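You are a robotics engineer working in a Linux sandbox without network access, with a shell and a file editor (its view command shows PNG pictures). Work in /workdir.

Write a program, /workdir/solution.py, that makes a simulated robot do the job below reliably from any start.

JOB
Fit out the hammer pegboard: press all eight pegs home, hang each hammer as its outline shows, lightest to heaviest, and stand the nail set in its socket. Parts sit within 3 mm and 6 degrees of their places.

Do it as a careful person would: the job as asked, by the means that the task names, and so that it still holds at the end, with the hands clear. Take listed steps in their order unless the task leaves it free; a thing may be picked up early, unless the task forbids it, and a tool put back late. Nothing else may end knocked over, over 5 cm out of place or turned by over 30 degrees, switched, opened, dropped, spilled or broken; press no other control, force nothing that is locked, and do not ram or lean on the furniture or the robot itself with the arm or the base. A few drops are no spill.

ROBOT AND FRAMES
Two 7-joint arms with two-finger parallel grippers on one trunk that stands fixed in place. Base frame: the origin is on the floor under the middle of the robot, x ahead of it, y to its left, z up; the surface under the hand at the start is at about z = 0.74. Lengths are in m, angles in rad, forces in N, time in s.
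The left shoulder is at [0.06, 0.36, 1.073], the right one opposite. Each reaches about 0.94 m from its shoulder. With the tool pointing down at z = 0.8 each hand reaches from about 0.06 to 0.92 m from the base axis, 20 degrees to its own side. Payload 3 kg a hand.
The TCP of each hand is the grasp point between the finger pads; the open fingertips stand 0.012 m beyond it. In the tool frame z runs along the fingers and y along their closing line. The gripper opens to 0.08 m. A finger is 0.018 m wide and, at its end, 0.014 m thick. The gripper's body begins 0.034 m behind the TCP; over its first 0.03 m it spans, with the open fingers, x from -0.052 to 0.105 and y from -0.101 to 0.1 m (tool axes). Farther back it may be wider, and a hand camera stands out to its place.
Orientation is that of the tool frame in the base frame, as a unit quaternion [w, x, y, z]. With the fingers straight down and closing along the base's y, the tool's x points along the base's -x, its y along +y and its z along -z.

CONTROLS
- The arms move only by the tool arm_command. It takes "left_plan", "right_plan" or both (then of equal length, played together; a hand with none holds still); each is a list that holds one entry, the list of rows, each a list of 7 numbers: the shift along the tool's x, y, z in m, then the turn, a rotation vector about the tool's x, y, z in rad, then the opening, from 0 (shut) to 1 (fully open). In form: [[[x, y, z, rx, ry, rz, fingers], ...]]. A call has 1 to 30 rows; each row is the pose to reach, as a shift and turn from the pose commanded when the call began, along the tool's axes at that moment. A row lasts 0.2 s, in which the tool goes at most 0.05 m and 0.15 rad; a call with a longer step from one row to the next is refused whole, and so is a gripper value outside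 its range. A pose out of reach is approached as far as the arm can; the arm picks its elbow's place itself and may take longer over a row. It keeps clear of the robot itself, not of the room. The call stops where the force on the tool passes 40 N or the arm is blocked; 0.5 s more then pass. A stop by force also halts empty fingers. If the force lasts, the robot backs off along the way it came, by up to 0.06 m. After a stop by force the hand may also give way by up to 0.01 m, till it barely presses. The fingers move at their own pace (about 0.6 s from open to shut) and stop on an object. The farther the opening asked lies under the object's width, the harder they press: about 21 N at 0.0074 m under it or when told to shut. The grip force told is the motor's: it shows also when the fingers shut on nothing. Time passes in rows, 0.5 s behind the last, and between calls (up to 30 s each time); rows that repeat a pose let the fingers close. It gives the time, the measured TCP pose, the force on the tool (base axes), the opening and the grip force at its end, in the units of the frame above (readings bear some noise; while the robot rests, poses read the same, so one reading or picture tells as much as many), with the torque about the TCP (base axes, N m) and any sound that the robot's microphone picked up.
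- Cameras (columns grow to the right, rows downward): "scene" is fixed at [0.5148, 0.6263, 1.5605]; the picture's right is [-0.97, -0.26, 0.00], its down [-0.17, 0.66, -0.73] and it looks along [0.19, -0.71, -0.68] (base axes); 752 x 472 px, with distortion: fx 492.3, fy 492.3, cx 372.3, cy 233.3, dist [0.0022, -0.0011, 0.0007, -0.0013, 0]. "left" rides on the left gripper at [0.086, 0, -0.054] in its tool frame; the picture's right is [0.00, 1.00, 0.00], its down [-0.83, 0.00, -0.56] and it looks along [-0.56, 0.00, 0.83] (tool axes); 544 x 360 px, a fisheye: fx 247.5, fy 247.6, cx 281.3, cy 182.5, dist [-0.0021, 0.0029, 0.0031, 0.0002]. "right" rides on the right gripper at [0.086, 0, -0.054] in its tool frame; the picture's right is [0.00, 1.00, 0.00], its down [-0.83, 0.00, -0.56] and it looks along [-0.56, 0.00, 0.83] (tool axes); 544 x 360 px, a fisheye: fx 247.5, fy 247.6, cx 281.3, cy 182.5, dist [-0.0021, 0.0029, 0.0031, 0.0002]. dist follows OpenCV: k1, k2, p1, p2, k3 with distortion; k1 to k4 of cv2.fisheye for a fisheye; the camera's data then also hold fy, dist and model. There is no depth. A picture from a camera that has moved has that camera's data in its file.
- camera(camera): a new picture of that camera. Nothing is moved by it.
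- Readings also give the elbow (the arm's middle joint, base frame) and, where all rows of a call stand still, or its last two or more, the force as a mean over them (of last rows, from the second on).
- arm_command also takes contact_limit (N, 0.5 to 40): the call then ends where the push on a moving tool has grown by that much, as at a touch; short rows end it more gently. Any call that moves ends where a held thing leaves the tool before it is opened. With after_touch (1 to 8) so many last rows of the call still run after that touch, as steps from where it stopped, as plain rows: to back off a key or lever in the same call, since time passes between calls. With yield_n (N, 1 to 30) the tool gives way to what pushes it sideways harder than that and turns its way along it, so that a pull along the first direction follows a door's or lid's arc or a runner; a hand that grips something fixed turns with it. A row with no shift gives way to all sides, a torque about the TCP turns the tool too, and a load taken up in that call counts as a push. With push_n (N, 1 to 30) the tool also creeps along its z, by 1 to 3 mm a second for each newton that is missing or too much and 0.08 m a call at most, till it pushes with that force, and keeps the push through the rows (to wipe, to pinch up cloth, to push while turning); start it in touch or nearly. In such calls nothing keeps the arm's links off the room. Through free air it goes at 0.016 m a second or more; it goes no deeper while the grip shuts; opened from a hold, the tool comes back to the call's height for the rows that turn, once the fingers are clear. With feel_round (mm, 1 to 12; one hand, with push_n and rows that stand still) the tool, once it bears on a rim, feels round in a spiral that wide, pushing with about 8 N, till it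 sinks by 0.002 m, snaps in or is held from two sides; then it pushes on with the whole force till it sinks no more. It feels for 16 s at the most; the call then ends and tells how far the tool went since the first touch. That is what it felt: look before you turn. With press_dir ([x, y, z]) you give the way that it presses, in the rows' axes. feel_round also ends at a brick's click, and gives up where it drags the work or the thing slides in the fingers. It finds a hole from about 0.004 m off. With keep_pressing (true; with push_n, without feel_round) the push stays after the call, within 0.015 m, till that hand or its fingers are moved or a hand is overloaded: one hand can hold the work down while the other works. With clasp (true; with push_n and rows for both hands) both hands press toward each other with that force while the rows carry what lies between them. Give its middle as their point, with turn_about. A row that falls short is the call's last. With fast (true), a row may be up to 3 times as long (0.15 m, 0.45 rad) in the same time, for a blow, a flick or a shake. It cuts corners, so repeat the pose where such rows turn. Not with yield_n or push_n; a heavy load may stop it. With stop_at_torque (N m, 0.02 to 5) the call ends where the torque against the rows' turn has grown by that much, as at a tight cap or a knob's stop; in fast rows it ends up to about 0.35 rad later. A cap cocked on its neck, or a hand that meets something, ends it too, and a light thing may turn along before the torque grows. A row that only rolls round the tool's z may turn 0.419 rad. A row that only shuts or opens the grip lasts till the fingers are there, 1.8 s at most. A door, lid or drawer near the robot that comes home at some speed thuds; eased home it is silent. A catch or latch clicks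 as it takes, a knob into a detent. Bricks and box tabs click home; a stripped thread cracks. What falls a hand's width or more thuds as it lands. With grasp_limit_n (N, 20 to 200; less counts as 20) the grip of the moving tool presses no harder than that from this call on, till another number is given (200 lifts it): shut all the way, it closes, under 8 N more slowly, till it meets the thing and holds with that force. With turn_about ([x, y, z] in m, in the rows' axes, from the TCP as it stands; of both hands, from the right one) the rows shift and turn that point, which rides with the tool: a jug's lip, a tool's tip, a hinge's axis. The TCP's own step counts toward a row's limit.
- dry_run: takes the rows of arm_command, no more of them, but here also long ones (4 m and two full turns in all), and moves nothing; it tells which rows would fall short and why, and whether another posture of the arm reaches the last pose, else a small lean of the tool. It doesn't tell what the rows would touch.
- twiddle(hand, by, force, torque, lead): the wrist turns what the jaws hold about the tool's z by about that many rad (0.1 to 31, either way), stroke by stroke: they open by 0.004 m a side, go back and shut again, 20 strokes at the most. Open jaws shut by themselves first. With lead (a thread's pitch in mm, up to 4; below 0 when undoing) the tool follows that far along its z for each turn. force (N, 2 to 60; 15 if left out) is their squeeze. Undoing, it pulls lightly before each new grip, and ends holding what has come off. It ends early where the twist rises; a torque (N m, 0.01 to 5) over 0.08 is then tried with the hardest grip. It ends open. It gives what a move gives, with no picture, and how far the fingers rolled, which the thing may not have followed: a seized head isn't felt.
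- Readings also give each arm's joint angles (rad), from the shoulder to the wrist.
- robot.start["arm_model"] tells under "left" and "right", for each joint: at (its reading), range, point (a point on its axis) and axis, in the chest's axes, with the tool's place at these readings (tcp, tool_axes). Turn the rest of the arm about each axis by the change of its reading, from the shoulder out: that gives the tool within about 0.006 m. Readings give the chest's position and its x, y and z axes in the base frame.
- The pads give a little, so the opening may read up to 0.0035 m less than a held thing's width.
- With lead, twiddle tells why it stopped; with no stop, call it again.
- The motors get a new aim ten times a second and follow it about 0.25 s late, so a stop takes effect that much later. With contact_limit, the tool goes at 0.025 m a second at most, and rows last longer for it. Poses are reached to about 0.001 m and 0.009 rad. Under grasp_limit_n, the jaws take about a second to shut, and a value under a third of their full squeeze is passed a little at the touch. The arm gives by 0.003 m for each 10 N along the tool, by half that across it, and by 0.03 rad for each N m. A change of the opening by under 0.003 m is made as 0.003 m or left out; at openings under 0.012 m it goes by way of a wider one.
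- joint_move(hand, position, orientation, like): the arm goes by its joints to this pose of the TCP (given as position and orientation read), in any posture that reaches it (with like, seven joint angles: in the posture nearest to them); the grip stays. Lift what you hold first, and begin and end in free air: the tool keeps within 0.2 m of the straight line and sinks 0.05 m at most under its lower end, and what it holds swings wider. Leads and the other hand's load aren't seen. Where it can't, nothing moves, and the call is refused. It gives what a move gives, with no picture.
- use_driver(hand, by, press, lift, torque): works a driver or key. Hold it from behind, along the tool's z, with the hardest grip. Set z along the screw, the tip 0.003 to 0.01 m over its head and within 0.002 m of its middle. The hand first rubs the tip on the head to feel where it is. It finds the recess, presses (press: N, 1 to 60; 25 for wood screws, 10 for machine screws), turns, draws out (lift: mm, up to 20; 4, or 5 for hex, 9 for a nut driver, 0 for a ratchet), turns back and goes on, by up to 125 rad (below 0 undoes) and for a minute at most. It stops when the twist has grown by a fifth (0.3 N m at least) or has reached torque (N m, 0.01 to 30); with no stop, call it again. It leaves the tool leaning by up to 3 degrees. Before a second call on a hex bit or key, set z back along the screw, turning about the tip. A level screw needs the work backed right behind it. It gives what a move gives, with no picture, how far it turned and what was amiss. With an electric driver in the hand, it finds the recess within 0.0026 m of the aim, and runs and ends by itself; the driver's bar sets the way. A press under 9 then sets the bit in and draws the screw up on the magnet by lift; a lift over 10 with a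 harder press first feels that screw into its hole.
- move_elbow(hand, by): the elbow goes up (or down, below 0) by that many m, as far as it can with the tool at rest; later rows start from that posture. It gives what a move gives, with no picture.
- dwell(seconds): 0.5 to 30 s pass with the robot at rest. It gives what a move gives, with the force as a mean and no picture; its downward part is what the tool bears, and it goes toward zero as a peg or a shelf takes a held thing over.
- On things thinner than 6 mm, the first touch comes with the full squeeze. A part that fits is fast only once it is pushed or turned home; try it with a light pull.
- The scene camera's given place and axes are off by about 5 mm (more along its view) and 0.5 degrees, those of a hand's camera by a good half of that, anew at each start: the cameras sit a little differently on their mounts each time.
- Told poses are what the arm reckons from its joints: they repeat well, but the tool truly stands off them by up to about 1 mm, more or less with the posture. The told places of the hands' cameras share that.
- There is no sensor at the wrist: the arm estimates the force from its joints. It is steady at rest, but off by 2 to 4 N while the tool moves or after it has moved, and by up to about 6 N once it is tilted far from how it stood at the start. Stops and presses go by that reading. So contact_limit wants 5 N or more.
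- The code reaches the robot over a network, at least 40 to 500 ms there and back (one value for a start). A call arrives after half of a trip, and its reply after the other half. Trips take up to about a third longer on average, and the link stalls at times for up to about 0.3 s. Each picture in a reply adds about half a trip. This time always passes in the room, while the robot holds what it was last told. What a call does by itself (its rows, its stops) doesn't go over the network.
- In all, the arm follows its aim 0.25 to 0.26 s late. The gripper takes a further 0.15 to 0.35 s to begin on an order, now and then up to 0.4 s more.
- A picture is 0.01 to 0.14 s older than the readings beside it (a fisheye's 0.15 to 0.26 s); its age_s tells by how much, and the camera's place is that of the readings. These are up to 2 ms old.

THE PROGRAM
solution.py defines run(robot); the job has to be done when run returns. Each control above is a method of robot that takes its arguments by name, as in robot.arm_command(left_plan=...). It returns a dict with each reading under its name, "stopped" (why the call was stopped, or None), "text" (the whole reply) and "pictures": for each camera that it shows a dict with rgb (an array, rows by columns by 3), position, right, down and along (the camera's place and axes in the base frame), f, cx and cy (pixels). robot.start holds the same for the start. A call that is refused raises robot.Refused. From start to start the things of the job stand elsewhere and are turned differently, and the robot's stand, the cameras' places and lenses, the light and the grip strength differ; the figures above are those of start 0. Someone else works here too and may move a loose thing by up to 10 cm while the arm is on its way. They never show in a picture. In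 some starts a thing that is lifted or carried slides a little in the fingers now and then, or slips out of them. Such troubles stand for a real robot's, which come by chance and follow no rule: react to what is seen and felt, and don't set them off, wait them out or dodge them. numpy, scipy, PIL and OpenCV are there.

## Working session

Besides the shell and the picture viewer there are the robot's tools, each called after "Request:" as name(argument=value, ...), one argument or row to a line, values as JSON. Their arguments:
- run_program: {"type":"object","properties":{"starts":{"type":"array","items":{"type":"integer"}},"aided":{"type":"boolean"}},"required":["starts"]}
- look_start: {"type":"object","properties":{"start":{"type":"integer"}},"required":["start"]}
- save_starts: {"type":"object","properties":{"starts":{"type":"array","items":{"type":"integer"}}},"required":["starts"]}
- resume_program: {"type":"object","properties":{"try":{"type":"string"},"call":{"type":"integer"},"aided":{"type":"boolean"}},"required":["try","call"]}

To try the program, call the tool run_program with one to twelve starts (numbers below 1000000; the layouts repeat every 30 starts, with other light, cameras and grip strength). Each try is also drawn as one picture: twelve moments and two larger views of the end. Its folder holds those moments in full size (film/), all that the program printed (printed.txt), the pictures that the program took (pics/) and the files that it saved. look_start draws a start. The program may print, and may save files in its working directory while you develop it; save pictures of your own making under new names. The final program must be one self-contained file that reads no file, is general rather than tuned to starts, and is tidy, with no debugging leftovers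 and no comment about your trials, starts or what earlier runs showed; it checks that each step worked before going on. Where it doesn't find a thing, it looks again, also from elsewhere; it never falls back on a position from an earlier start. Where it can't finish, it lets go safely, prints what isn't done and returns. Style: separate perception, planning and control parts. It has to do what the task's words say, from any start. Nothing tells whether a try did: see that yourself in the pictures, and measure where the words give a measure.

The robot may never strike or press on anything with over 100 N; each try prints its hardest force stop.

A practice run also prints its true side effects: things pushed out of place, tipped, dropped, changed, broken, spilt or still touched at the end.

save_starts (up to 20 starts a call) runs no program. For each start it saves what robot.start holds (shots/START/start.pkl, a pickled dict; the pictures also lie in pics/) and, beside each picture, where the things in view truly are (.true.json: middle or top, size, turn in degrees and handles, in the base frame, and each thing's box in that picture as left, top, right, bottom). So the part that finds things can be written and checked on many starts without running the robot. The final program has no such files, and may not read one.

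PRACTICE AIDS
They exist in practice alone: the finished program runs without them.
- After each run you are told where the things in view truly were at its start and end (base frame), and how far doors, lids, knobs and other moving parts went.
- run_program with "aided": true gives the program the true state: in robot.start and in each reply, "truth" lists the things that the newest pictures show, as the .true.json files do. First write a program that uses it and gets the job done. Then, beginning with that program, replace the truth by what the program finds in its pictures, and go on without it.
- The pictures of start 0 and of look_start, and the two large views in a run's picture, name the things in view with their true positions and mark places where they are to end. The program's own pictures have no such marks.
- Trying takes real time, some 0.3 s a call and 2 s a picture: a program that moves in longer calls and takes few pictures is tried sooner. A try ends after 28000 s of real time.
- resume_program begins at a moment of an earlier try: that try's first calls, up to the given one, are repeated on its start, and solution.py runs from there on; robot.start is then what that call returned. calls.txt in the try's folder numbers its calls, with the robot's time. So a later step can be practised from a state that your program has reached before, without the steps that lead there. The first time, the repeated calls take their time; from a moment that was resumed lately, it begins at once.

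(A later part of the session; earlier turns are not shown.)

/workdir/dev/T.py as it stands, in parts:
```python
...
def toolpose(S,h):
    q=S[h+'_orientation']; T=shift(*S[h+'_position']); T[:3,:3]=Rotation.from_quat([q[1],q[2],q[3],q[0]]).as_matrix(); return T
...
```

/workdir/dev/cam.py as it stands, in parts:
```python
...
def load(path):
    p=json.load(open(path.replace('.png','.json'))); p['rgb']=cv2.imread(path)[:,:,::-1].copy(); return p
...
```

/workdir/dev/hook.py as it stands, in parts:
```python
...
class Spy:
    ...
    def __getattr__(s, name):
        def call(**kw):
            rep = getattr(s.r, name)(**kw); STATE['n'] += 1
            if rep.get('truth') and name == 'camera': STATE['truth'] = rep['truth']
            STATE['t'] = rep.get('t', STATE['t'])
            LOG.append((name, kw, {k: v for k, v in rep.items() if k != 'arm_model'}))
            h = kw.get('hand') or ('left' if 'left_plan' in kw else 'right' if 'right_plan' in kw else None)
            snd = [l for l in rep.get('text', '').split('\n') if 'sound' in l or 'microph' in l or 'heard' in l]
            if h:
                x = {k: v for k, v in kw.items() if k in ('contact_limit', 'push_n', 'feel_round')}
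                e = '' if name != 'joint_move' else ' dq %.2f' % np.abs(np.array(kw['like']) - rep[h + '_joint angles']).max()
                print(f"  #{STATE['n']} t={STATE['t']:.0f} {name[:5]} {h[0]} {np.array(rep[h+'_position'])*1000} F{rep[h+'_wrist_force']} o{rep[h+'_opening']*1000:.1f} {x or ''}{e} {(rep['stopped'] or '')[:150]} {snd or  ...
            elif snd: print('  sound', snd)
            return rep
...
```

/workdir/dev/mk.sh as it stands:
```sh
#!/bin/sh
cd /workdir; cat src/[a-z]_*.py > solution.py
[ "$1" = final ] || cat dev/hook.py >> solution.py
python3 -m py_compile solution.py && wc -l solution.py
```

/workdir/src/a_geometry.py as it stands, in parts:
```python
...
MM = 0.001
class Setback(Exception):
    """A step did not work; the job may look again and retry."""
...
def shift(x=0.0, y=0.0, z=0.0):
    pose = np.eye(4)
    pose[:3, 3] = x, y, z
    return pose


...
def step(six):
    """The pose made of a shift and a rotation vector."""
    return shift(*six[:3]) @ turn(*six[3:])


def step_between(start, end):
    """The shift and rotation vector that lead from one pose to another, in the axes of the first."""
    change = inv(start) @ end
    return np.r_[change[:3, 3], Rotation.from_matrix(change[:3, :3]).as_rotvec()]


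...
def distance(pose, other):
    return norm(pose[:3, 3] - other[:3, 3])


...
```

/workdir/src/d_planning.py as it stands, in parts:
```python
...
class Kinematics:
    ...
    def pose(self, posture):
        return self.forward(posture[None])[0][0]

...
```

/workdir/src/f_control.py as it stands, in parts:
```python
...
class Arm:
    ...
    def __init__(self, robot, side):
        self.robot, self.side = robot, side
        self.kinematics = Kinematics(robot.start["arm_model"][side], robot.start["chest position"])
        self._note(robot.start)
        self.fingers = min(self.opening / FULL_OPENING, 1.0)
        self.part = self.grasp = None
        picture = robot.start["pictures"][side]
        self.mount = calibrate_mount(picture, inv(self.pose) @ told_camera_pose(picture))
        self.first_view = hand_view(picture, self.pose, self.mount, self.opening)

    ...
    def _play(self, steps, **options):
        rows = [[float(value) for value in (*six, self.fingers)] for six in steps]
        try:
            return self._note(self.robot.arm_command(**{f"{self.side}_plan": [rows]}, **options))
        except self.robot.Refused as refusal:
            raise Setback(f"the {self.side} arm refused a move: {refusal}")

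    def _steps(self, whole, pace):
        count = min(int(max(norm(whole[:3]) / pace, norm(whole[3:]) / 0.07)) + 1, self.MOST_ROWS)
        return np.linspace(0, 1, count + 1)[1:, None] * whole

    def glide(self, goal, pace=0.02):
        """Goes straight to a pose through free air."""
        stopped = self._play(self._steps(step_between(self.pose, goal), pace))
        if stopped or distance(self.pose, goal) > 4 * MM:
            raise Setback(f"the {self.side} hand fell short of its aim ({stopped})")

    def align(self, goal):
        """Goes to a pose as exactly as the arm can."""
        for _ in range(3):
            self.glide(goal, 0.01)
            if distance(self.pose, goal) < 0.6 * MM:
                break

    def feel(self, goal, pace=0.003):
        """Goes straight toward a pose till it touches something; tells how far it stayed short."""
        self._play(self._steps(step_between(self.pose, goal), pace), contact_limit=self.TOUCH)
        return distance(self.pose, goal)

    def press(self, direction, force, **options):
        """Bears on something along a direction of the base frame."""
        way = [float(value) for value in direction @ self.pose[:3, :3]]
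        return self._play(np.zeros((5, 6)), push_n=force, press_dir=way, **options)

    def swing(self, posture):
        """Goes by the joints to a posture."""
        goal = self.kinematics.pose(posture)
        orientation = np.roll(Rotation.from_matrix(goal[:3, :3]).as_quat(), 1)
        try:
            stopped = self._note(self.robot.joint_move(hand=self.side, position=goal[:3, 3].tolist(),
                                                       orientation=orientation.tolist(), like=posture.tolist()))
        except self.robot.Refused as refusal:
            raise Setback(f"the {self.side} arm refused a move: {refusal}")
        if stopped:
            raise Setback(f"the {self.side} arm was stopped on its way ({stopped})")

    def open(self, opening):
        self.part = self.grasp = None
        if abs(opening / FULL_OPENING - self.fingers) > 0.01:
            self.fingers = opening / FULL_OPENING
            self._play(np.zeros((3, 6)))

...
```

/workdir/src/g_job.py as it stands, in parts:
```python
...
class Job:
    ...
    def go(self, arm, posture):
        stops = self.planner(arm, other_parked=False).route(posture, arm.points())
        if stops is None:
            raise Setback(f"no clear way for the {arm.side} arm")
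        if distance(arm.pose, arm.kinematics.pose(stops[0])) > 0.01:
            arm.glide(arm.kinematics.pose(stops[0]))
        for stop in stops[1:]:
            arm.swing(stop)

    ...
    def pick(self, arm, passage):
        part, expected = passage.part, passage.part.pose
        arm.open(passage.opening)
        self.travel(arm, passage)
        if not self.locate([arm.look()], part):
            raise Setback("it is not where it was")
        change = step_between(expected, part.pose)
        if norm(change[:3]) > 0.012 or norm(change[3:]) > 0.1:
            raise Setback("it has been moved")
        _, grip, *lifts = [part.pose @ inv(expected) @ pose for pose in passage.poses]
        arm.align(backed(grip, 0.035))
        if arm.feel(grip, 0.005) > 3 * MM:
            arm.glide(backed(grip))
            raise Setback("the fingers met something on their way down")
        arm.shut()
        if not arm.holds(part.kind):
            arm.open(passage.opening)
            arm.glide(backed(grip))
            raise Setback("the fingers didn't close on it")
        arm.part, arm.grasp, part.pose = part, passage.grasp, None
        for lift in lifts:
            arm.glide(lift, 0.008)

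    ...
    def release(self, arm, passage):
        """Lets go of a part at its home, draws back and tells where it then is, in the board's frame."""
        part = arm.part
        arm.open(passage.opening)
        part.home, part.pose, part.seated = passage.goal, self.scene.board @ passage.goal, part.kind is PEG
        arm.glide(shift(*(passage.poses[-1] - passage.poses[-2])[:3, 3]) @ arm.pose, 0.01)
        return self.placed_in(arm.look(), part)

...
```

```bash
cd /workdir; cut -c1-230 runs/012_start3/printed.txt | head -60; python3 - <<'EOF'
import pickle
S,L=pickle.load(open('/workdir/runs/012_start3/log.pkl','rb'))
for i in (33,34): print(L[i][2]['text']); print()
EOF
```

```text
fit_board s=0.98 v=0.78 [870.3 -14.7 738. ] yaw 0.09 (0.2s)
search_resting yellow s=0.93 v=0.99 err [-0.7  0.6 -1.7] truth [ 665. -128.  748.] yaw -97.0 tilt 90 (0.9s)
search_resting green s=0.87 v=1.00 err [ 0.4 -0.1 -3.4] truth [ 704. -270.  751.] yaw -94.0 tilt 90 (1.6s)
search_resting black s=0.84 v=1.00 err [-0.1  1.6 -3.2] truth [674. 234. 752.] yaw -94.0 tilt 90 (2.6s)
search_resting white s=0.73 v=0.97 err [-2.7  1.8  0.9] truth [655.  98. 753.] yaw -88.0 tilt 89 (2.4s)
search_resting red s=0.88 v=1.00 err [-1.6 -2.4 -2.4] truth [ 684. -384.  756.] yaw -90.0 tilt 90 (1.0s)
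  #1 t=12 joint r [ 349.8 -500.2 1200.7] F[-0.4, -0.8, 1.2] o80.0  dq 0.00  
  #2 t=14 joint l [ 688.8  125.2 1002.7] F[-2.4, -1.3, -0.7] o80.0  dq 0.01  
  #5 t=18 joint l [ 505.   329.  1110.3] F[-1.6, -1.6, 2.9] o80.0  dq 0.04  
  #6 t=20 joint l [ 350.7  499.5 1200. ] F[-1.5, 0.6, 1.8] o80.0  dq 0.00  
  #7 t=22 joint r [ 519.5 -327.1 1101.3] F[0.4, -0.9, 1.0] o80.0  dq 0.05  
  #8 t=24 joint r [ 688.2 -154.5 1002.8] F[0.7, -1.4, 1.4] o80.0  dq 0.00  
fit_board s=1.00 v=0.33 [869.3 -14.2 738.9] yaw 0.11 (0.2s)
locate yellow True [-0.7  0.4  0.4  0.2  0.1 -0. ] err [-0.3  1.2 -0.7] truth [ 665. -128.  748.] yaw -97.0 tilt 90
locate green True [-1.9  0.9 -0.5 -0.3 -0.7 -0. ] err [-0.1  0.3 -2.9] truth [ 704. -270.  751.] yaw -94.0 tilt 90
locate black True [-0.6  0.6 -0.1  0.1 -0.1 -0. ] err [-0.1  2.4 -2.8] truth [674. 234. 752.] yaw -94.0 tilt 90
locate white True [-1.6 -0.5  0.5 -0.1 -1.2 -0. ] err [-2.2  1.1  0.1] truth [655.  98. 753.] yaw -88.0 tilt 89
locate red True [ 0.6  0.6  0.6 -0.5  0.1  0. ] err [-1.  -2.3 -2.9] truth [ 684. -384.  756.] yaw -90.0 tilt 90
plan_fetch left walnut cost 0.60 (2.1s)
  #11 t=31 arm_c l [ 350.2  499.6 1199.7] F[-2.4, 0.9, 1.0] o25.6   
  #12 t=33 joint r [ 505.6 -340.8 1109.7] F[0.6, -0.4, 1.8] o80.0  dq 0.01  
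  #13 t=35 joint r [ 350.2 -499.5 1200.1] F[1.3, -0.6, 0.4] o80.0  dq 0.01  
  #14 t=38 joint l [ 449.7  296.1 1075.5] F[-1.8, -1.1, 0.9] o25.6  dq 0.01  
  #15 t=39 joint l [537.7 114.1 965.1] F[-3.1, -1.1, 0.3] o25.6  dq 0.03  
  #16 t=41 joint l [614.1 -45.3 867.9] F[-1.9, -2.1, 0.0] o25.6  dq 0.01  
locate walnut True [ 1.2 -0.3  0.2  0.   0.   0. ] err [ 0.5 -0.  -0.9] truth [622. -39. 782.] yaw -90.0 tilt 0
  #19 t=45 arm_c l [619.4 -42.4 823.7] F[-2.1, -0.6, 0.5] o25.6   
  #20 t=47 arm_c l [622.7 -40.1 789.5] F[-1.4, 0.6, 0.9] o25.6 {'contact_limit': 9.0}  
  #21 t=49 arm_c l [622.6 -39.9 789.6] F[-1.6, 1.2, 1.0] o9.2   
  #22 t=52 arm_c l [622.7 -39.2 873.9] F[-1.5, -1.4, -0.2] o9.2   
  #23 t=54 joint l [627.6  22.4 935. ] F[-2.4, -0.5, -0.5] o9.2  dq 0.02  
  #24 t=55 joint l [649.2  84.1 979.7] F[-3.0, -2.0, 2.4] o9.2  dq 0.03  
  #25 t=57 joint l [ 693.4  145.4 1000.6] F[-2.0, -1.2, 1.9] o9.2  dq 0.04  
  #26 t=59 joint l [ 754.5  206.7 1005.3] F[-1.5, -2.1, 0.8] o9.2  dq 0.05  
  #27 t=60 arm_c l [ 813.2  205.9 1004.5] F[-2.2, -1.4, 1.6] o9.2   
fit_held walnut s=0.93 v=0.85 moved [-0.1  0.  -0.3  0.2  1.  -0. ] err [ 1.4  0.4 -0.3] truth [ 820.  206. 1005.] yaw -90.0 tilt 90 (0.1s)
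fit_board s=0.97 v=0.24 [870.9 -14.7 741. ] yaw -0.14 (0.1s)
  #30 t=62 arm_c l [ 823.   207.2 1007.4] F[-3.1, -0.3, 3.3] o9.2   
  #31 t=63 arm_c l [ 823.9  206.  1007.6] F[-3.2, 0.2, 2.6] o9.2   
  #32 t=64 arm_c l [ 822.7  205.8 1006.6] F[-2.6, -0.6, 2.6] o9.2   
  #33 t=66 arm_c l [ 827.1  206.7 1006.7] F[-3.1, -1.4, 2.2] o9.2 {'contact_limit': 9.0} stopped in row 5 (left hand): the force on the tool changed by as much as was asked; the commanded pose now lies on the row's line, as far al
  #34 t=73 arm_c l [ 835.6  207.9 1009. ] F[-1.5, -2.8, 1.7] o9.2 {'push_n': 12, 'feel_round': 4} stopped in row 5 (left hand): it sank and bears again, or is held from two sides; the commanded pose is now the measured one 
  #35 t=74 arm_c l [ 841.1  207.5 1008.9] F[-18.0, -0.8, 4.9] o9.2 {'push_n': 27}  ['heard: snap']
  #36 t=77 arm_c l [ 841.1  207.5 1008.9] F[-1.8, -1.6, 3.5] o26.2   
  #37 t=79 arm_c l [ 770.9  208.5 1009.5] F[0.0, -1.3, 2.2] o26.2   
peg: the left hand fell short of its aim (None)
Traceback (most recent call last):
  File "solution.py", line 1440, in run
    try: _run(Spy(robot))
         ~~~~^^^^^^^^^^^^
  File "solution.py", line 1389, in run
    Job(robot).run()
    ~~~~~~~~~~~~~~^^
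  File "solution.py", line 1174, in run
    self.attempt("peg", self.press_peg, home)
    ~~~~~~~~~~~~^^^^^^^^^^^^^^^^^^^^^^^^^^^^^
  File "solution.py", line 1184, in attempt
    action(*arguments)
    ~~~~~~^^^^^^^^^^^^
  File "solution.py", line 1362, in press_peg
t: 72.8
left_position: [0.8356, 0.2079, 1.009]
left_orientation: [0.336, 0.583, 0.371, 0.64]
left_wrist_force: [-1.5, -2.8, 1.7]
left_mean force: [-10.05, -1.56, 2.28]
left_torque: [0.05, 0.03, 0.17]
left_opening: 0.0092
left_gripper_force: 42.5
left_joint angles: [1.002, 0.881, -0.929, 1.66, -2.538, 0.597, 1.223]
left_elbow: [0.2643, 0.164, 1.2361]
right_position: [0.3509, -0.4994, 1.2]
right_orientation: [-0.001, -0.002, 1.0, 0.001]
right_wrist_force: [0.1, -1.1, 1.1]
right_mean force: [0.43, -1.08, 1.61]
right_torque: [0.25, -0.03, -0.12]
right_opening: 0.08
right_gripper_force: 0.0
right_joint angles: [-0.072, -0.784, -0.26, 2.409, -0.182, 1.503, -0.25]
right_elbow: [-0.1079, -0.369, 1.3531]
left joints allow a turn about the tool's z of: [6.109, -1.222]
the left tool went since the first touch: [0.0089, 0.0013, 0.0025]
chest position: [0.0, 0.0, 1.0731]
chest axes: [[1.0, 0.0, 0.0], [0.0, 1.0, 0.0001], [0.0, -0.0001, 1.0]]
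stopped in row 5 (left hand): it sank and bears again, or is held from two sides; the commanded pose is now the measured one

t: 74.4
left_position: [0.8411, 0.2075, 1.0089]
left_orientation: [0.336, 0.582, 0.373, 0.64]
left_wrist_force: [-18.0, -0.8, 4.9]
left_mean force: [-18.06, -1.18, 4.37]
left_torque: [0.03, 0.08, 0.24]
left_opening: 0.0092
left_gripper_force: 42.7
left_joint angles: [0.983, 0.894, -0.92, 1.632, -2.529, 0.59, 1.216]
left_elbow: [0.268, 0.1651, 1.232]
right_position: [0.3501, -0.4995, 1.2002]
right_orientation: [-0.001, -0.002, 1.0, 0.001]
right_wrist_force: [-0.5, -0.9, 1.0]
right_mean force: [-0.47, -1.09, 1.0]
right_torque: [0.25, 0.01, -0.16]
right_opening: 0.08
right_gripper_force: 0.0
right_joint angles: [-0.072, -0.784, -0.26, 2.409, -0.182, 1.503, -0.25]
right_elbow: [-0.1079, -0.369, 1.3531]
left joints allow a turn about the tool's z of: [5.934, -1.222]
chest position: [-0.0005, 0.0001, 1.0731]
chest axes: [[1.0, 0.0, 0.0005], [0.0, 1.0, 0.0], [-0.0005, 0.0, 1.0]]
heard: snap
```

```bash
cd /workdir; cat > dev/r1.py <<'EOF'
exec(open('/workdir/dev/T.py').read())
np.set_printoptions(precision=1)
S,L=pickle.load(open(f'/workdir/runs/{sys.argv[1]}/log.pkl','rb')); C={}
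for i,(n,kw,rep) in enumerate(L):
    if n=='joint_move':
        h=kw['hand']; C[h]=toolpose({h+'_position':kw['position'],h+'_orientation':kw['orientation']},h)
    elif n=='arm_command':
        h='left' if 'left_plan' in kw else 'right'; r=kw[h+'_plan'][0][-1]
        if h in C: C[h]=C[h]@step(r[:6])
        if rep['stopped'] or 'push_n' in kw: C.pop(h,None)
    elif n=='dwell': pass
    else: continue
    if h in C:
        T=toolpose(rep,h); print(i+1,n,h,(T-C[h])[:3,3]*1000,(Rotation.from_matrix(T[:3,:3]@C[h][:3,:3].T).as_rotvec()*1000), (C[h][:3,3]*1000))
EOF
python3 dev/r1.py 012_start3
```

```text
1 joint_move right [-0.2 -0.2  0.7] [ 2. -6. -0.] [ 350. -500. 1200.]
2 joint_move left [ 0.8  0.1 -0.3] [2. 4. 2.] [ 688.   125.1 1003. ]
3 dwell left [0.3 0.2 0.5] [0. 2. 2.] [ 688.   125.1 1003. ]
5 joint_move left [-0.   0.7  0.2] [ 0.2  1.9 -0.7] [ 505.   328.3 1110.1]
6 joint_move left [ 0.7 -0.5 -0. ] [ 0. -0. -4.] [ 350.  500. 1200.]
7 joint_move right [ 0.4  0.5 -0.5] [ 2.2 -0.4 -0. ] [ 519.1 -327.6 1101.8]
8 joint_move right [-0.3  0.4 -0.2] [-0.  2.  4.] [ 688.5 -154.9 1003. ]
9 dwell right [-0.4  0.2 -0.1] [2. 0. 4.] [ 688.5 -154.9 1003. ]
11 arm_command left [ 0.2 -0.4 -0.3] [ 0. -0. -4.] [ 350.  500. 1200.]
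12 joint_move right [ 0.5  1.  -0.2] [ 0.5  3.1 -0.9] [ 505.1 -341.8 1109.9]
13 joint_move right [0.2 0.5 0.1] [ 4. -2.  4.] [ 350. -500. 1200.]
14 joint_move left [0.3 1.  0. ] [-2.9  1.5 -0.1] [ 449.4  295.1 1075.5]
15 joint_move left [0.2 0.6 0.1] [ 4.7 -0.  -2.4] [537.5 113.5 965. ]
16 joint_move left [-0.5  0.2 -0.4] [4.1 0.2 2.9] [614.6 -45.5 868.3]
17 dwell left [-0.2  0.9 -0.4] [ 2.1 -0.6  4.6] [614.6 -45.5 868.3]
19 arm_command left [-0.3  0.6 -0.5] [ 4.6 -0.9  1. ] [619.7 -43.  824.2]
20 arm_command left [-0.1 -0.3 -0.1] [ 0.1  0.4 -3.5] [622.8 -39.8 789.6]
21 arm_command left [-0.2 -0.1 -0. ] [ 1.1  3.  -3.4] [622.8 -39.8 789.6]
22 arm_command left [ 0.2 -0.4 -0.2] [3.3 2.4 1.2] [622.5 -38.8 874.1]
23 joint_move left [-0.   0.1 -0.1] [ 1.4  2.7 -2.3] [627.6  22.3 935.1]
24 joint_move left [0.3 0.4 0.1] [ 2.8 -0.5  0.4] [648.9  83.7 979.6]
25 joint_move left [-0.2  0.3  0. ] [-1.2  0.1  0.4] [ 693.6  145.1 1000.6]
26 joint_move left [-0.3  0.1  0.2] [2.3 3.2 2.2] [ 754.8  206.6 1005.1]
27 arm_command left [ 0.  -0.5 -0.5] [ 2.3  5.9 -2. ] [ 813.2  206.4 1005. ]
28 dwell left [-0.1 -0.1 -0.4] [ 3.5  6.7 -0.7] [ 813.2  206.4 1005. ]
30 arm_command left [-0.2  0.7 -0.2] [ 3.9 -1.9 -2.7] [ 823.2  206.5 1007.6]
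31 arm_command left [0.6 0.4 0.3] [ 5.3 -3.5 -3.9] [ 823.3  205.6 1007.3]
32 arm_command left [ 0.2 -0.2 -0.2] [-2.4 -3.5  3.4] [ 822.5  206.  1006.8]
```

```bash
cd /workdir; python3 - <<'EOF'
p='/workdir/src/f_control.py'; s=open(p).read()
a=s.index("    def glide("); b=s.index("    def swing(")
s=s[:a]+'''    def glide(self, goal, pace=0.02):
        """Goes straight to a pose through free air."""
        for _ in range(3):
            stopped = self._play(self._steps(step_between(self.aim, goal), pace))
            arrived = not stopped and distance(self.pose, goal) < 2.5 * MM
            self.aim = goal if arrived else self.pose
            if arrived:
                return
            if stopped:
                break
        raise Setback(f"the {self.side} hand fell short of its aim ({stopped or 'out of reach'})")

    def feel(self, goal, pace=0.003):
        """Goes straight toward a pose till it touches something; tells how far it stayed short."""
        whole = step_between(self.aim, goal)
        if self._play(self._steps(whole, pace), contact_limit=self.TOUCH):
            whole *= step_between(self.aim, self.pose)[:3] @ whole[:3] / (whole[:3] @ whole[:3])
        self.aim = self.aim @ step(whole)
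        return distance(self.pose, goal)

    def press(self, direction, force, **options):
        """Bears on something along a direction of the base frame."""
        way = [float(value) for value in direction @ self.pose[:3, :3]]
        self._play(np.zeros((5, 6)), push_n=force, press_dir=way, **options)
        self.aim = self.pose

'''+s[b:]
s=s.replace('''        if stopped:
            raise Setback(f"the {self.side} arm was stopped''','''        self.aim = self.pose if stopped else goal
        if stopped:
            raise Setback(f"the {self.side} arm was stopped''')
s=s.replace("        self.part = self.grasp = None\n        picture","        self.aim = self.pose\n        self.part = self.grasp = None\n        picture")
open(p,'w').write(s)
p='/workdir/src/g_job.py'; s=open(p).read()
s=s.replace("arm.align(","arm.glide(")
s=s.replace("arm.glide(shift(*(passage.poses[-1] - passage.poses[-2])[:3, 3]) @ arm.pose, 0.01)","arm.glide(shift(*(passage.poses[-1] - passage.poses[-2])[:3, 3]) @ arm.aim, 0.01)")
open(p,'w').write(s)
p='/workdir/dev/hook.py'; s=open(p).read()
s=s.replace("(rep['stopped'] or '')[:150]","(rep['stopped'] or '').split(';')[0].split('hand): ')[-1][:150]")
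open(p,'w').write(s)
EOF
dev/mk.sh
```

```text
1448 solution.py
```

Request:
run_program(
  starts=[3],
  aided=true,
)

```text
start 3: the program ran to its end; ended at 630 s after 388 calls; force stops 2, the hardest at 40 N; side effects: none; picture: runs/013_start3/film.png
truly, at the start (base frame, m): yellow tack hammer middle [0.665, -0.128, 0.748], turned -97.0 degrees; green curved claw hammer middle [0.704, -0.27, 0.751], turned -94.0 degrees; black straight claw hammer middle [0.674, 0.234, 0.752], turned -94.0 degrees; white cross peen hammer middle [0.655, 0.098, 0.753], turned -88.0 degrees; nail set middle [0.684, -0.384, 0.756], turned -90.0 degrees; hammer peg middle [0.622, 0.009, 0.782], turned -90.0 degrees; hammer peg middle [0.622, -0.039, 0.782], turned -90.0 degrees; hammer peg middle [0.664, 0.009, 0.782], turned -90.0 degrees; hammer peg middle [0.664, -0.039, 0.782], turned -90.0 degrees; hammer peg middle [0.706, 0.009, 0.782], turned -90.0 degrees; hammer peg middle [0.706, -0.039, 0.782], turned -90.0 degrees; hammer peg middle [0.748, 0.009, 0.782], turned -90.0 degrees; hammer peg middle [0.748, -0.039, 0.782], turned -90.0 degrees
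truly, at the end (base frame, m): yellow tack hammer middle [0.858, 0.187, 0.917], turned -90.0 degrees; green curved claw hammer middle [0.857, 0.073, 0.904], turned -92.0 degrees; black straight claw hammer middle [0.857, -0.072, 0.9], turned -89.0 degrees; white cross peen hammer middle [0.851, -0.194, 0.909], turned -87.0 degrees; nail set middle [0.841, -0.258, 0.877], turned -66.0 degrees; hammer peg middle [0.848, 0.164, 1.008], turned 89.0 degrees; hammer peg middle [0.848, 0.206, 1.008], turned -90.0 degrees; hammer peg middle [0.848, 0.095, 1.005], turned 90.0 degrees; hammer peg middle [0.848, 0.049, 1.001], turned 87.0 degrees; hammer peg middle [0.848, -0.044, 1.0], turned 88.0 degrees; hammer peg middle [0.848, -0.093, 1.006], turned -4.0 degrees; hammer peg middle [0.848, -0.215, 0.991], turned -88.0 degrees; hammer peg middle [0.848, -0.169, 0.991], turned -90.0 degrees
ce on the tool passed its limit at 40 N (the readings are from after the stop) 
  #371 t=601 arm_c r [ 725.3 -383.9  754.2] F[-0.7, -1.2, 1.3] o10.3   
  #372 t=602 arm_c r [ 725.1 -384.2  764.2] F[-0.4, -0.4, 0.0] o10.3   
  #373 t=603 arm_c r [ 724.6 -384.   774.5] F[-0.4, -1.2, 0.6] o10.3   
  #374 t=606 arm_c r [ 724.5 -384.1  833.6] F[-0.6, -1.9, 0.6] o10.3   
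  #375 t=608 joint r [ 734.1 -358.8  863.9] F[-1.5, -1.3, 0.5] o10.3  dq 0.01  
  #376 t=609 joint r [ 743.6 -331.9  893.6] F[-0.8, -2.1, 3.5] o10.3  dq 0.01  
  #377 t=611 joint r [ 753.1 -305.7  924.2] F[-2.9, -1.4, 2.7] o10.3  dq 0.02  
  #378 t=613 joint r [ 762.5 -279.5  953.7] F[-3.7, -1.2, 4.6] o10.3  dq 0.00  
  #379 t=614 joint r [ 770.4 -258.4  978. ] F[-2.6, -1.8, 3.1] o10.3  dq 0.05  
  #380 t=616 arm_c r [ 840.5 -259.2  972.6] F[-3.4, -1.1, 4.8] o10.3   
fit_held red s=0.81 v=0.67 moved [-2.2  0.1 -4.   0.  -1.3 -0. ] err [ 0.9  0.6 -3.6] truth [ 838. -260.  931.] yaw -66.0 tilt 0 (0.1s)
fit_board s=0.89 v=0.16 [871.1 -13.  741.2] yaw 0.10 (0.2s)
  #383 t=618 arm_c r [ 843.5 -256.6  978.5] F[-3.2, -0.5, 4.0] o10.3   
  #384 t=624 arm_c r [ 843.9 -257.   918.6] F[-3.2, -0.3, 5.2] o10.3 {'contact_limit': 9.0} the force on the tool changed by as much as was asked 
  #385 t=626 arm_c r [ 843.8 -256.9  918.5] F[-3.1, -0.1, 5.1] o35.4   
  #386 t=628 arm_c r [ 774.  -256.5  918.5] F[-2.5, -0.6, 4.7] o35.4   
fit_board s=0.87 v=0.32 [870.9 -14.6 740.8] yaw -0.27 (0.2s)
fit_placed red s=0.44 v=0.97 off [ 4.8 -0.3 -0.2 -0.1 -0.2 -0.1] err [3.5 0.7 1.6] truth [ 841. -258.  877.] yaw -66.0 tilt 1 (0.1s)
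nail set: it doesn't show at its place
Traceback (most recent call last):
  File "solution.py", line 1445, in run
    try: _run(Spy(robot))
         ~~~~^^^^^^^^^^^^
  File "solution.py", line 1394, in run
    Job(robot).run()
    ~~~~~~~~~~~~~~^^
  File "solution.py", line 1182, in run
    self.attempt("nail set", self.stand, self.tools[-1])
    ~~~~~~~~~~~~^^^^^^^^^^^^^^^^^^^^^^^^^^^^^^^^^^^^^^^^
  File "solution.py", line 1189, in attempt
    action(*arguments)
    ~~~~~~^^^^^^^^^^^^
  File "solution.py", line 1390, in stand
    self.release(arm, passage)
    ~~~~~~~~~~~~^^^^^^^^^^^^^^
  File "solution.py", line 1355, in release
    return self.placed_in(arm.look(), part)
           ~~~~~~~~~~~~~~^^^^^^^^^^^^^^^^^^
  File "solution.py", line 1255, in placed_in
    raise Setback("it doesn't show at its place")
<run_path>.Setback: it doesn't show at its place
calls 388 t 629.4 cpu 36.98754333
```

```bash
cd /workdir; grep -v " joint " runs/013_start3/printed.txt | cut -c1-170 | sed -n '14,400p' | grep -v "o2[56].[0-9]   $" | awk 'NR<50 || !/arm_c/ || /contact_limit|push_n|force/' | head -150
```

```text
locate walnut True [ 0.6 -0.3  0.4  0.   0.  -0. ] err [ 0.4 -0.1 -0.8] truth [622. -39. 782.] yaw -90.0 tilt 0
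  #20 t=44 arm_c l [622.2 -38.5 789.4] F[-1.2, -0.6, 1.2] o25.6 {'contact_limit': 9.0}  
  #21 t=46 arm_c l [622.3 -38.6 789.5] F[-0.7, -1.2, 0.2] o9.2   
  #22 t=50 arm_c l [622.3 -39.3 874.3] F[-1.6, -0.9, 0.6] o9.2   
  #27 t=58 arm_c l [ 812.9  206.4 1004.9] F[-1.9, -2.2, 0.6] o9.2   
fit_held walnut s=0.91 v=0.84 moved [ 1.2  0.  -0.4  0.2  1.   0. ] err [ 1.2 -0.3  0.4] truth [ 820.  206. 1004.] yaw -89.0 tilt 90 (0.0s)
fit_board s=0.98 v=0.24 [870.9 -14.8 741. ] yaw -0.13 (0.1s)
  #30 t=60 arm_c l [ 822.9  207.8 1007.6] F[-2.0, -2.2, 0.9] o9.2   
  #31 t=62 arm_c l [ 828.1  207.5 1008.5] F[-1.3, -1.8, 1.0] o9.2 {'contact_limit': 9.0} the force on the tool changed by as much as was asked 
  #32 t=65 arm_c l [ 835.9  207.5 1008.6] F[-3.0, -1.9, 0.9] o9.2 {'push_n': 12, 'feel_round': 4} it sank and bears again, or is held from two sides 
  #33 t=66 arm_c l [ 840.8  207.3 1008.5] F[-24.3, -1.3, 3.4] o9.2 {'push_n': 27}  ['heard: snap']
fit_board s=0.98 v=0.41 [871.8 -15.  741.5] yaw -0.00 (0.1s)
fit_placed walnut s=0.97 v=1.00 off [-0.   0.1  0.1  0.3 -0.   0. ] err [ 1.7 -0.2 -0.1] truth [ 848.  206. 1008.] yaw -90.0 tilt 90 (0.0s)
plan_fetch left walnut cost 0.59 (1.2s)
locate walnut True [ 0.3 -0.1  0.3  0.   0.  -0. ] err [-0.   0.1 -0.8] truth [622.   9. 782.] yaw -90.0 tilt 0
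  #46 t=86 arm_c l [622.4   8.7 789. ] F[-0.8, -2.1, 1.5] o26.2 {'contact_limit': 9.0}  
  #47 t=88 arm_c l [622.5   8.9 789.1] F[-0.9, -1.6, 1.1] o9.2   
  #48 t=91 arm_c l [621.7   8.8 873.7] F[-2.0, -1.6, 0.8] o9.2   
  #53 t=99 arm_c l [ 813.4  164.6 1005.4] F[-1.8, -1.2, 2.3] o9.2   
fit_held walnut s=0.86 v=0.85 moved [-0.2 -0.  -0.2  0.2  0.7 -0. ] err [ 1.4 -0.1 -0.3] truth [ 820.  165. 1006.] yaw 90.0 tilt 90 (0.0s)
fit_board s=0.96 v=0.35 [870.8 -15.1 741.4] yaw -0.07 (0.1s)
  #56 t=102 arm_c l [ 822.5  163.6 1007.2] F[-2.6, -0.7, 1.7] o9.2   
  #57 t=104 arm_c l [ 836.4  163.6 1007.9] F[-2.4, -1.1, 2.4] o9.2 {'contact_limit': 9.0} the force on the tool changed by as much as was asked 
  #58 t=106 arm_c l [ 841.4  163.3 1007.6] F[-26.0, 2.8, 3.7] o9.2 {'push_n': 27}  ['heard: snap']
fit_board s=0.99 v=0.51 [871.6 -14.5 741.6] yaw 0.18 (0.1s)
fit_placed walnut s=1.00 v=1.00 off [ 0.1  0.1  0.   0.2 -0.  -0. ] err [1.  0.2 0.2] truth [ 848.  164. 1008.] yaw 90.0 tilt 90 (0.0s)
plan_fetch left walnut cost 0.67 (1.2s)
locate walnut True [ 0.5 -0.4  0.3  0.   0.  -0. ] err [ 0.1 -0.1 -0.9] truth [664.   9. 782.] yaw -90.0 tilt 0
  #71 t=126 arm_c l [664.2   8.7 789.5] F[-0.3, -0.9, -0.2] o26.1 {'contact_limit': 9.0}  
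  #72 t=128 arm_c l [664.2   8.7 789.5] F[-0.5, -1.0, -0.1] o9.2   
  #73 t=131 arm_c l [663.7   9.  874. ] F[-1.0, -2.2, 0.5] o9.2   
  #78 t=139 arm_c l [ 813.1   95.6 1002.9] F[-2.3, 0.2, 0.5] o9.2   
fit_held walnut s=0.84 v=0.86 moved [ 0.5 -0.  -0.7  0.2  1.5  0. ] err [ 1.8 -0.4 -0. ] truth [ 820.   96. 1003.] yaw 90.0 tilt 90 (0.0s)
fit_board s=0.98 v=0.55 [871.2 -15.2 741.3] yaw 0.13 (0.1s)
  #81 t=141 arm_c l [ 822.3   95.  1006.2] F[-3.2, -0.8, 1.9] o9.2   
  #82 t=143 arm_c l [ 827.1   95.  1005.9] F[-3.1, -1.5, 1.3] o9.2 {'contact_limit': 9.0} the force on the tool changed by as much as was asked 
  #83 t=148 arm_c l [ 836.1   96.2 1006.4] F[-3.1, -1.5, -0.3] o9.2 {'push_n': 12, 'feel_round': 4} it sank and bears again, or is held from two sides 
  #84 t=150 arm_c l [ 841.2   95.6 1006.6] F[-26.1, 0.4, 3.1] o9.2 {'push_n': 27}  ['heard: snap']
fit_board s=0.99 v=0.72 [871.3 -14.8 741.8] yaw 0.14 (0.2s)
fit_placed walnut s=0.99 v=1.00 off [ 0.   0.  -0.5  0.2 -0.1 -0. ] err [ 1.5 -0.7  0.5] truth [ 848.   96. 1006.] yaw 90.0 tilt 90 (0.0s)
plan_fetch left walnut cost 0.52 (1.0s)
locate walnut True [ 0.5 -0.5  0.2  0.   0.  -0. ] err [ 0.3 -0.2 -0.9] truth [664. -39. 782.] yaw -90.0 tilt 0
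  #97 t=169 arm_c l [664.8 -39.5 789.1] F[-2.6, -2.6, 0.5] o26.2 {'contact_limit': 9.0}  
  #98 t=171 arm_c l [664.7 -39.4 788.9] F[-2.7, -2.4, 0.7] o9.2   
  #99 t=174 arm_c l [663.9 -39.2 874.3] F[-0.9, -2.2, -0.5] o9.2   
  #103 t=181 arm_c l [813.2  48.9 999.5] F[-2.4, -3.2, 1.2] o9.2   
fit_held walnut s=0.82 v=0.83 moved [ 0.6 -0.1 -0.1  0.   0.7  0. ] err [ 2.  -1.5 -0.2] truth [820.  50. 999.] yaw 90.0 tilt 90 (0.0s)
fit_board s=0.93 v=0.37 [871.1 -15.2 741.1] yaw 0.06 (0.1s)
  #106 t=184 arm_c l [ 822.6   48.7 1002.4] F[-3.7, -2.4, 1.2] o9.2   
  #107 t=186 arm_c l [ 836.6   48.3 1001.7] F[-1.7, -1.1, 0.8] o9.2 {'contact_limit': 9.0} the force on the tool changed by as much as was asked 
  #108 t=188 arm_c l [ 841.7   47.9 1001.3] F[-25.2, 3.6, 4.5] o9.2 {'push_n': 27}  ['heard: snap']
fit_board s=0.99 v=0.53 [871.3 -15.  741.1] yaw 0.04 (0.1s)
fit_placed walnut s=1.00 v=1.00 off [ 0.  -0.1  0.1  0.2 -0.   0. ] err [ 1.1 -0.8 -0.4] truth [ 848.   49. 1002.] yaw 90.0 tilt 90 (0.0s)
plan_fetch left walnut cost 0.63 (1.1s)
locate walnut True [ 0.6 -0.6  0.2  0.   0.  -0. ] err [ 0.2 -0.2 -0.9] truth [706.   9. 782.] yaw -90.0 tilt 0
  #121 t=207 arm_c l [706.3   8.6 788.9] F[-1.8, -0.7, 1.6] o26.1 {'contact_limit': 9.0}  
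fit_held walnut s=0.84 v=0.83 moved [ 0.7 -0.   0.   0.1  1.1  0. ] err [ 0.9 -0.4  0.2] truth [821. -43. 999.] yaw 90.0 tilt 90 (0.0s)
fit_board s=0.95 v=0.20 [870.6 -14.7 741.4] yaw 0.41 (0.2s)
  #132 t=225 arm_c l [ 836.4  -42.9 1001.3] F[0.4, -2.4, 0.0] o9.2 {'contact_limit': 9.0} the force on the tool changed by as much as was asked 
  #133 t=226 arm_c l [ 842.   -44.6 1001.1] F[-26.6, 5.2, 3.3] o9.2 {'push_n': 27}  ['heard: snap']
fit_board s=0.98 v=0.30 [870.6 -14.2 741.3] yaw 0.40 (0.2s)
fit_placed walnut s=1.00 v=1.00 off [ 0.  -0.2  0.9  0.2  0.2  0. ] err [-0.1  0.9  0.4] truth [ 848.  -44. 1001.] yaw 91.0 tilt 90 (0.0s)
plan_fetch left walnut cost 0.43 (0.9s)
locate walnut True [ 0.6 -0.3  0.2  0.   0.  -0. ] err [ 0.4  0.1 -1. ] truth [706. -39. 782.] yaw -90.0 tilt 0
  #145 t=244 arm_c l [706.3 -38.7 788.7] F[-0.9, 0.0, 2.4] o26.2 {'contact_limit': 9.0}  
fit_held walnut s=0.86 v=0.82 moved [ 0.8 -0.   0.1  0.   0.3  0. ] err [ 1.8 -1.6  0.6] truth [ 820.  -91. 1005.] yaw -57.0 tilt 90 (0.0s)
fit_board s=0.98 v=0.17 [869.2 -14.4 741.1] yaw 0.74 (0.1s)
  #155 t=261 arm_c l [ 837.   -93.2 1007.4] F[-0.4, -2.2, 1.6] o9.2 {'contact_limit': 9.0} the force on the tool changed by as much as was asked 
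  #156 t=262 arm_c l [ 842.2  -93.9 1007.4] F[-26.1, 5.5, 5.0] o9.2 {'push_n': 27}  ['heard: snap']
fit_board s=0.97 v=0.25 [868.9 -14.1 740.9] yaw 0.77 (0.1s)
fit_placed walnut s=1.00 v=1.00 off [ 0.1 -0.3  0.2  0.2  0.1  0. ] err [-0.2  0.8  0.5] truth [ 848.  -93. 1007.] yaw 55.0 tilt 90 (0.0s)
plan_fetch right walnut cost 1.43 (0.7s)
locate walnut True [ 0.1  0.2  0.6  0.   0.  -0. ] err [-0.1  0.7 -0.6] truth [748. -39. 782.] yaw -90.0 tilt 0
  #174 t=291 arm_c r [747.6 -38.1 790. ] F[-0.8, -0.7, 1.7] o26.0 {'contact_limit': 9.0}  
fit_held walnut s=0.84 v=0.82 moved [-0.1  0.  -0.3 -0.1  0.5  0. ] err [1.3 0.8 0.7] truth [ 821. -170.  989.] yaw -90.0 tilt 90 (0.0s)
fit_board s=0.96 v=0.35 [870.8 -14.3 741.2] yaw -0.14 (0.1s)
  #187 t=311 arm_c r [ 835.9 -168.3  991.7] F[-1.6, -0.1, 3.5] o9.2 {'contact_limit': 9.0} the force on the tool changed by as much as was asked 
  #188 t=313 arm_c r [ 840.8 -168.3  991.8] F[-25.0, -2.5, 7.6] o9.2 {'push_n': 27}  ['heard: snap']
fit_board s=0.98 v=0.48 [870.6 -14.5 741.5] yaw 0.01 (0.1s)
fit_placed walnut s=1.00 v=1.00 off [ 0.1  0.2 -0.2 -0.2 -0.1  0. ] err [0.8 0.4 0.3] truth [ 848. -169.  992.] yaw -90.0 tilt 90 (0.0s)
plan_fetch right walnut cost 0.89 (0.6s)
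locate walnut True [ 0.2  0.1  0.5  0.   0.  -0. ] err [-0.2  0.6 -0.6] truth [748.   9. 782.] yaw -90.0 tilt 0
  #202 t=335 arm_c r [747.4   9.7 788.9] F[-0.5, 0.0, 1.6] o26.2 {'contact_limit': 9.0}  
fit_held walnut s=0.77 v=0.81 moved [ 0.1  0.1  0.3 -0.2  0.4  0. ] err [1.8 1.2 0.4] truth [ 820. -216.  989.] yaw -90.0 tilt 90 (0.0s)
fit_board s=0.95 v=0.25 [870.9 -14.2 741.3] yaw -0.12 (0.1s)
  #216 t=357 arm_c r [ 836.1 -214.   991.8] F[-1.6, 0.2, 2.2] o9.2 {'contact_limit': 9.0} the force on the tool changed by as much as was asked 
  #217 t=359 arm_c r [ 841.9 -214.1  991.8] F[-24.9, -2.1, 4.8] o9.2 {'push_n': 27}  ['heard: snap']
fit_board s=0.99 v=0.41 [870.8 -14.4 741.4] yaw -0.03 (0.1s)
fit_placed walnut s=0.97 v=1.00 off [-0.  0.  0. -0. -0. -0.] err [0.7 0.4 1.2] truth [ 848. -215.  991.] yaw -90.0 tilt 90 (0.0s)
plan_fetch left yellow cost 1.22 (0.4s)
locate yellow True [ 0.1 -0.4  1.3  0.1  0.5 -0. ] err [ 1.3  0.8 -0.5] truth [ 665. -128.  748.] yaw -97.0 tilt 90
  #234 t=387 arm_c l [ 718.1 -137.7  755.2] F[-1.5, -0.7, 3.0] o38.2 {'contact_limit': 9.0}  
fit_held yellow s=0.82 v=0.44 moved [-0.9 -0.  -1.5 -0.  -1.7 -0.1] err [1.6 0.6 0.3] truth [775. 188. 923.] yaw -90.0 tilt 1 (0.1s)
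fit_board s=0.99 v=0.30 [870.  -15.2 741.9] yaw -0.22 (0.2s)
  #247 t=408 arm_c l [850.3 184.7 981.9] F[-3.0, -1.8, 1.9] o14.7 {'contact_limit': 9.0}  
  #249 t=410 arm_c l [850.6 183.7 972.3] F[-2.5, -1.9, 1.0] o14.7 {'contact_limit': 9.0}  
fit_board s=0.98 v=0.34 [869.9 -15.1 741.8] yaw -0.17 (0.2s)
fit_placed yellow s=0.94 v=0.77 off [ 3.4 -1.1 -0.1  0.4 -0.2 -0. ] err [2.7 0.6 1.4] truth [858. 187. 917.] yaw -90.0 tilt 0 (0.1s)
plan_fetch None (1.0s)
plan_relay right cost 1.58 (1.7s)
locate green True [-2.7 -0.2 -0.   1.1  0.5  0. ] err [0.3 2.  0. ] truth [ 704. -270.  751.] yaw -94.0 tilt 90
  #265 t=436 arm_c r [ 769.5 -273.   756.1] F[0.2, -0.3, 2.9] o43.0 {'contact_limit': 9.0}  
fit_held green s=0.89 v=0.23 moved [ 0.5  0.1 -1.  -0.5  0.6  1. ] err [-1.2  2.   0.2] truth [605. -17. 830.] yaw -89.0 tilt 90 (0.1s)
  #275 t=450 arm_c r [670.8 -14.8 775.5] F[-0.3, 0.1, -0.2] o20.6 {'contact_limit': 9.0}  
plan_fetch left green cost 0.77 (0.5s)
locate green True [ 0.  -1.2  2.6 -0.1 -0.4  0. ] err [0.3 0.8 0.8] truth [607. -17. 769.] yaw -89.0 tilt 89
  #288 t=470 arm_c l [660.4 -16.4 775.3] F[-2.0, -2.7, 1.7] o42.8 {'contact_limit': 9.0}  
fit_held green s=0.62 v=0.56 moved [-3.4 -0.4 -0.2  0.3  2.2  0.1] err [-5.5  1.1 -0.1] truth [774.  71. 921.] yaw -90.0 tilt 1 (0.7s)
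fit_board s=0.96 v=0.40 [870.4 -14.9 741.9] yaw -0.29 (0.1s)
  #300 t=490 arm_c l [853.7  71.5 976.4] F[-1.5, -2.4, 0.0] o19.8 {'contact_limit': 9.0}  
  #302 t=492 arm_c l [853.7  70.3 961.7] F[-1.9, -6.3, 3.3] o19.8 {'contact_limit': 9.0}  
fit_board s=0.93 v=0.40 [870.3 -15.4 741.5] yaw -0.25 (0.1s)
fit_placed green s=0.93 v=0.64 off [ 2.5 -2.2 -0.7  2.3 -0.3 -0.2] err [1.2 0.9 1. ] truth [857.  73. 904.] yaw -92.0 tilt 2 (0.0s)
plan_fetch left black cost 1.43 (0.4s)
locate black True [-2.1 -2.3  1.2  0.3 -0.6  0. ] err [ 1.7  1.1 -2.3] truth [674. 234. 752.] yaw -94.0 tilt 90
  #313 t=510 arm_c l [730.2 231.9 755.3] F[-3.0, -2.2, -0.6] o42.8 {'contact_limit': 9.0} the force on the tool passed its limit at 40 N (the readings are from after the 
fit_held black s=0.59 v=0.51 moved [-3.7  0.1 -0.5  0.2  4.9 -0.3] err [-2.3  0.8  0.4] truth [766. -69. 917.] yaw -89.0 tilt 5 (0.5s)
fit_board s=0.98 v=0.33 [870.7 -15.5 741.2] yaw 0.15 (0.1s)
  #325 t=529 arm_c l [853.4 -67.3 975. ] F[-3.1, -3.7, -1.8] o20.6 {'contact_limit': 9.0}  
  #327 t=532 arm_c l [854.  -69.7 959.7] F[-2.1, -2.9, 0.7] o20.6 {'contact_limit': 9.0}  
fit_board s=0.94 v=0.29 [870.9 -15.3 741.6] yaw -0.35 (0.2s)
fit_placed black s=0.85 v=0.60 off [ 1.9 -0.7 -0.1  0.1 -0.3 -0.7] err [-1.3  0.7  1.7] truth [857. -72. 900.] yaw -89.0 tilt 1 (0.0s)
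plan_fetch right white cost 1.22 (0.3s)
locate white True [-3.3 -0.2  1.3  0.2 -0.9  0. ] err [-0.6  1.7  1.1] truth [655.  98. 753.] yaw -88.0 tilt 89
  #342 t=556 arm_c r [702.1 103.7 756. ] F[-0.6, -1.7, 1.8] o43.7 {'contact_limit': 9.0}  
fit_held white s=0.79 v=0.44 moved [ 4.2 -0.1  0.6 -0.2  4.5  0.1] err [10.8  1.1 -1.4] truth [ 759. -195.  918.] yaw -87.0 tilt 11 (0.3s)
fit_board s=0.86 v=0.10 [869.9 -14.  741.1] yaw 0.27 (0.1s)
  #355 t=578 arm_c r [ 846.  -191.   964.8] F[-3.1, -0.8, -2.0] o19.5 {'contact_limit': 9.0}  
  #357 t=580 arm_c r [ 846.  -192.   957.8] F[-2.3, -0.5, 1.0] o19.5 {'contact_limit': 9.0}  
fit_board s=0.93 v=0.14 [869.9 -13.8 739.5] yaw 0.34 (0.1s)
fit_placed white s=0.94 v=0.70 off [ 0.6 -0.   1.7  0.4 -1.2 -0.1] err [2.6 1.1 1.4] truth [ 851. -194.  909.] yaw -87.0 tilt 1 (0.0s)
plan_fetch right red cost 1.12 (0.7s)
locate red True [-1.2  2.5  0.8  0.2 -0.3 -0. ] err [ 0.4  0.  -2. ] truth [ 684. -384.  756.] yaw -90.0 tilt 90
  #370 t=599 arm_c r [ 725.4 -383.9  754.4] F[-1.0, -1.4, 1.2] o35.5 {'contact_limit': 9.0} the force on the tool passed its limit at 40 N (the readings are from after th
fit_held red s=0.81 v=0.67 moved [-2.2  0.1 -4.   0.  -1.3 -0. ] err [ 0.9  0.6 -3.6] truth [ 838. -260.  931.] yaw -66.0 tilt 0 (0.1s)
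fit_board s=0.89 v=0.16 [871.1 -13.  741.2] yaw 0.10 (0.2s)
  #384 t=624 arm_c r [ 843.9 -257.   918.6] F[-3.2, -0.3, 5.2] o10.3 {'contact_limit': 9.0} the force on the tool changed by as much as was asked 
fit_board s=0.87 v=0.32 [870.9 -14.6 740.8] yaw -0.27 (0.2s)
fit_placed red s=0.44 v=0.97 off [ 4.8 -0.3 -0.2 -0.1 -0.2 -0.1] err [3.5 0.7 1.6] truth [ 841. -258.  877.] yaw -66.0 tilt 1 (0.1s)
nail set: it doesn't show at its place
Traceback (most recent call last):
  File "solution.py", line 1445, in run
    try: _run(Spy(robot))
         ~~~~^^^^^^^^^^^^
  File "solution.py", line 1394, in run
    Job(robot).run()
    ~~~~~~~~~~~~~~^^
  File "solution.py", line 1182, in run
    self.attempt("nail set", self.stand, self.tools[-1])
    ~~~~~~~~~~~~^^^^^^^^^^^^^^^^^^^^^^^^^^^^^^^^^^^^^^^^
```

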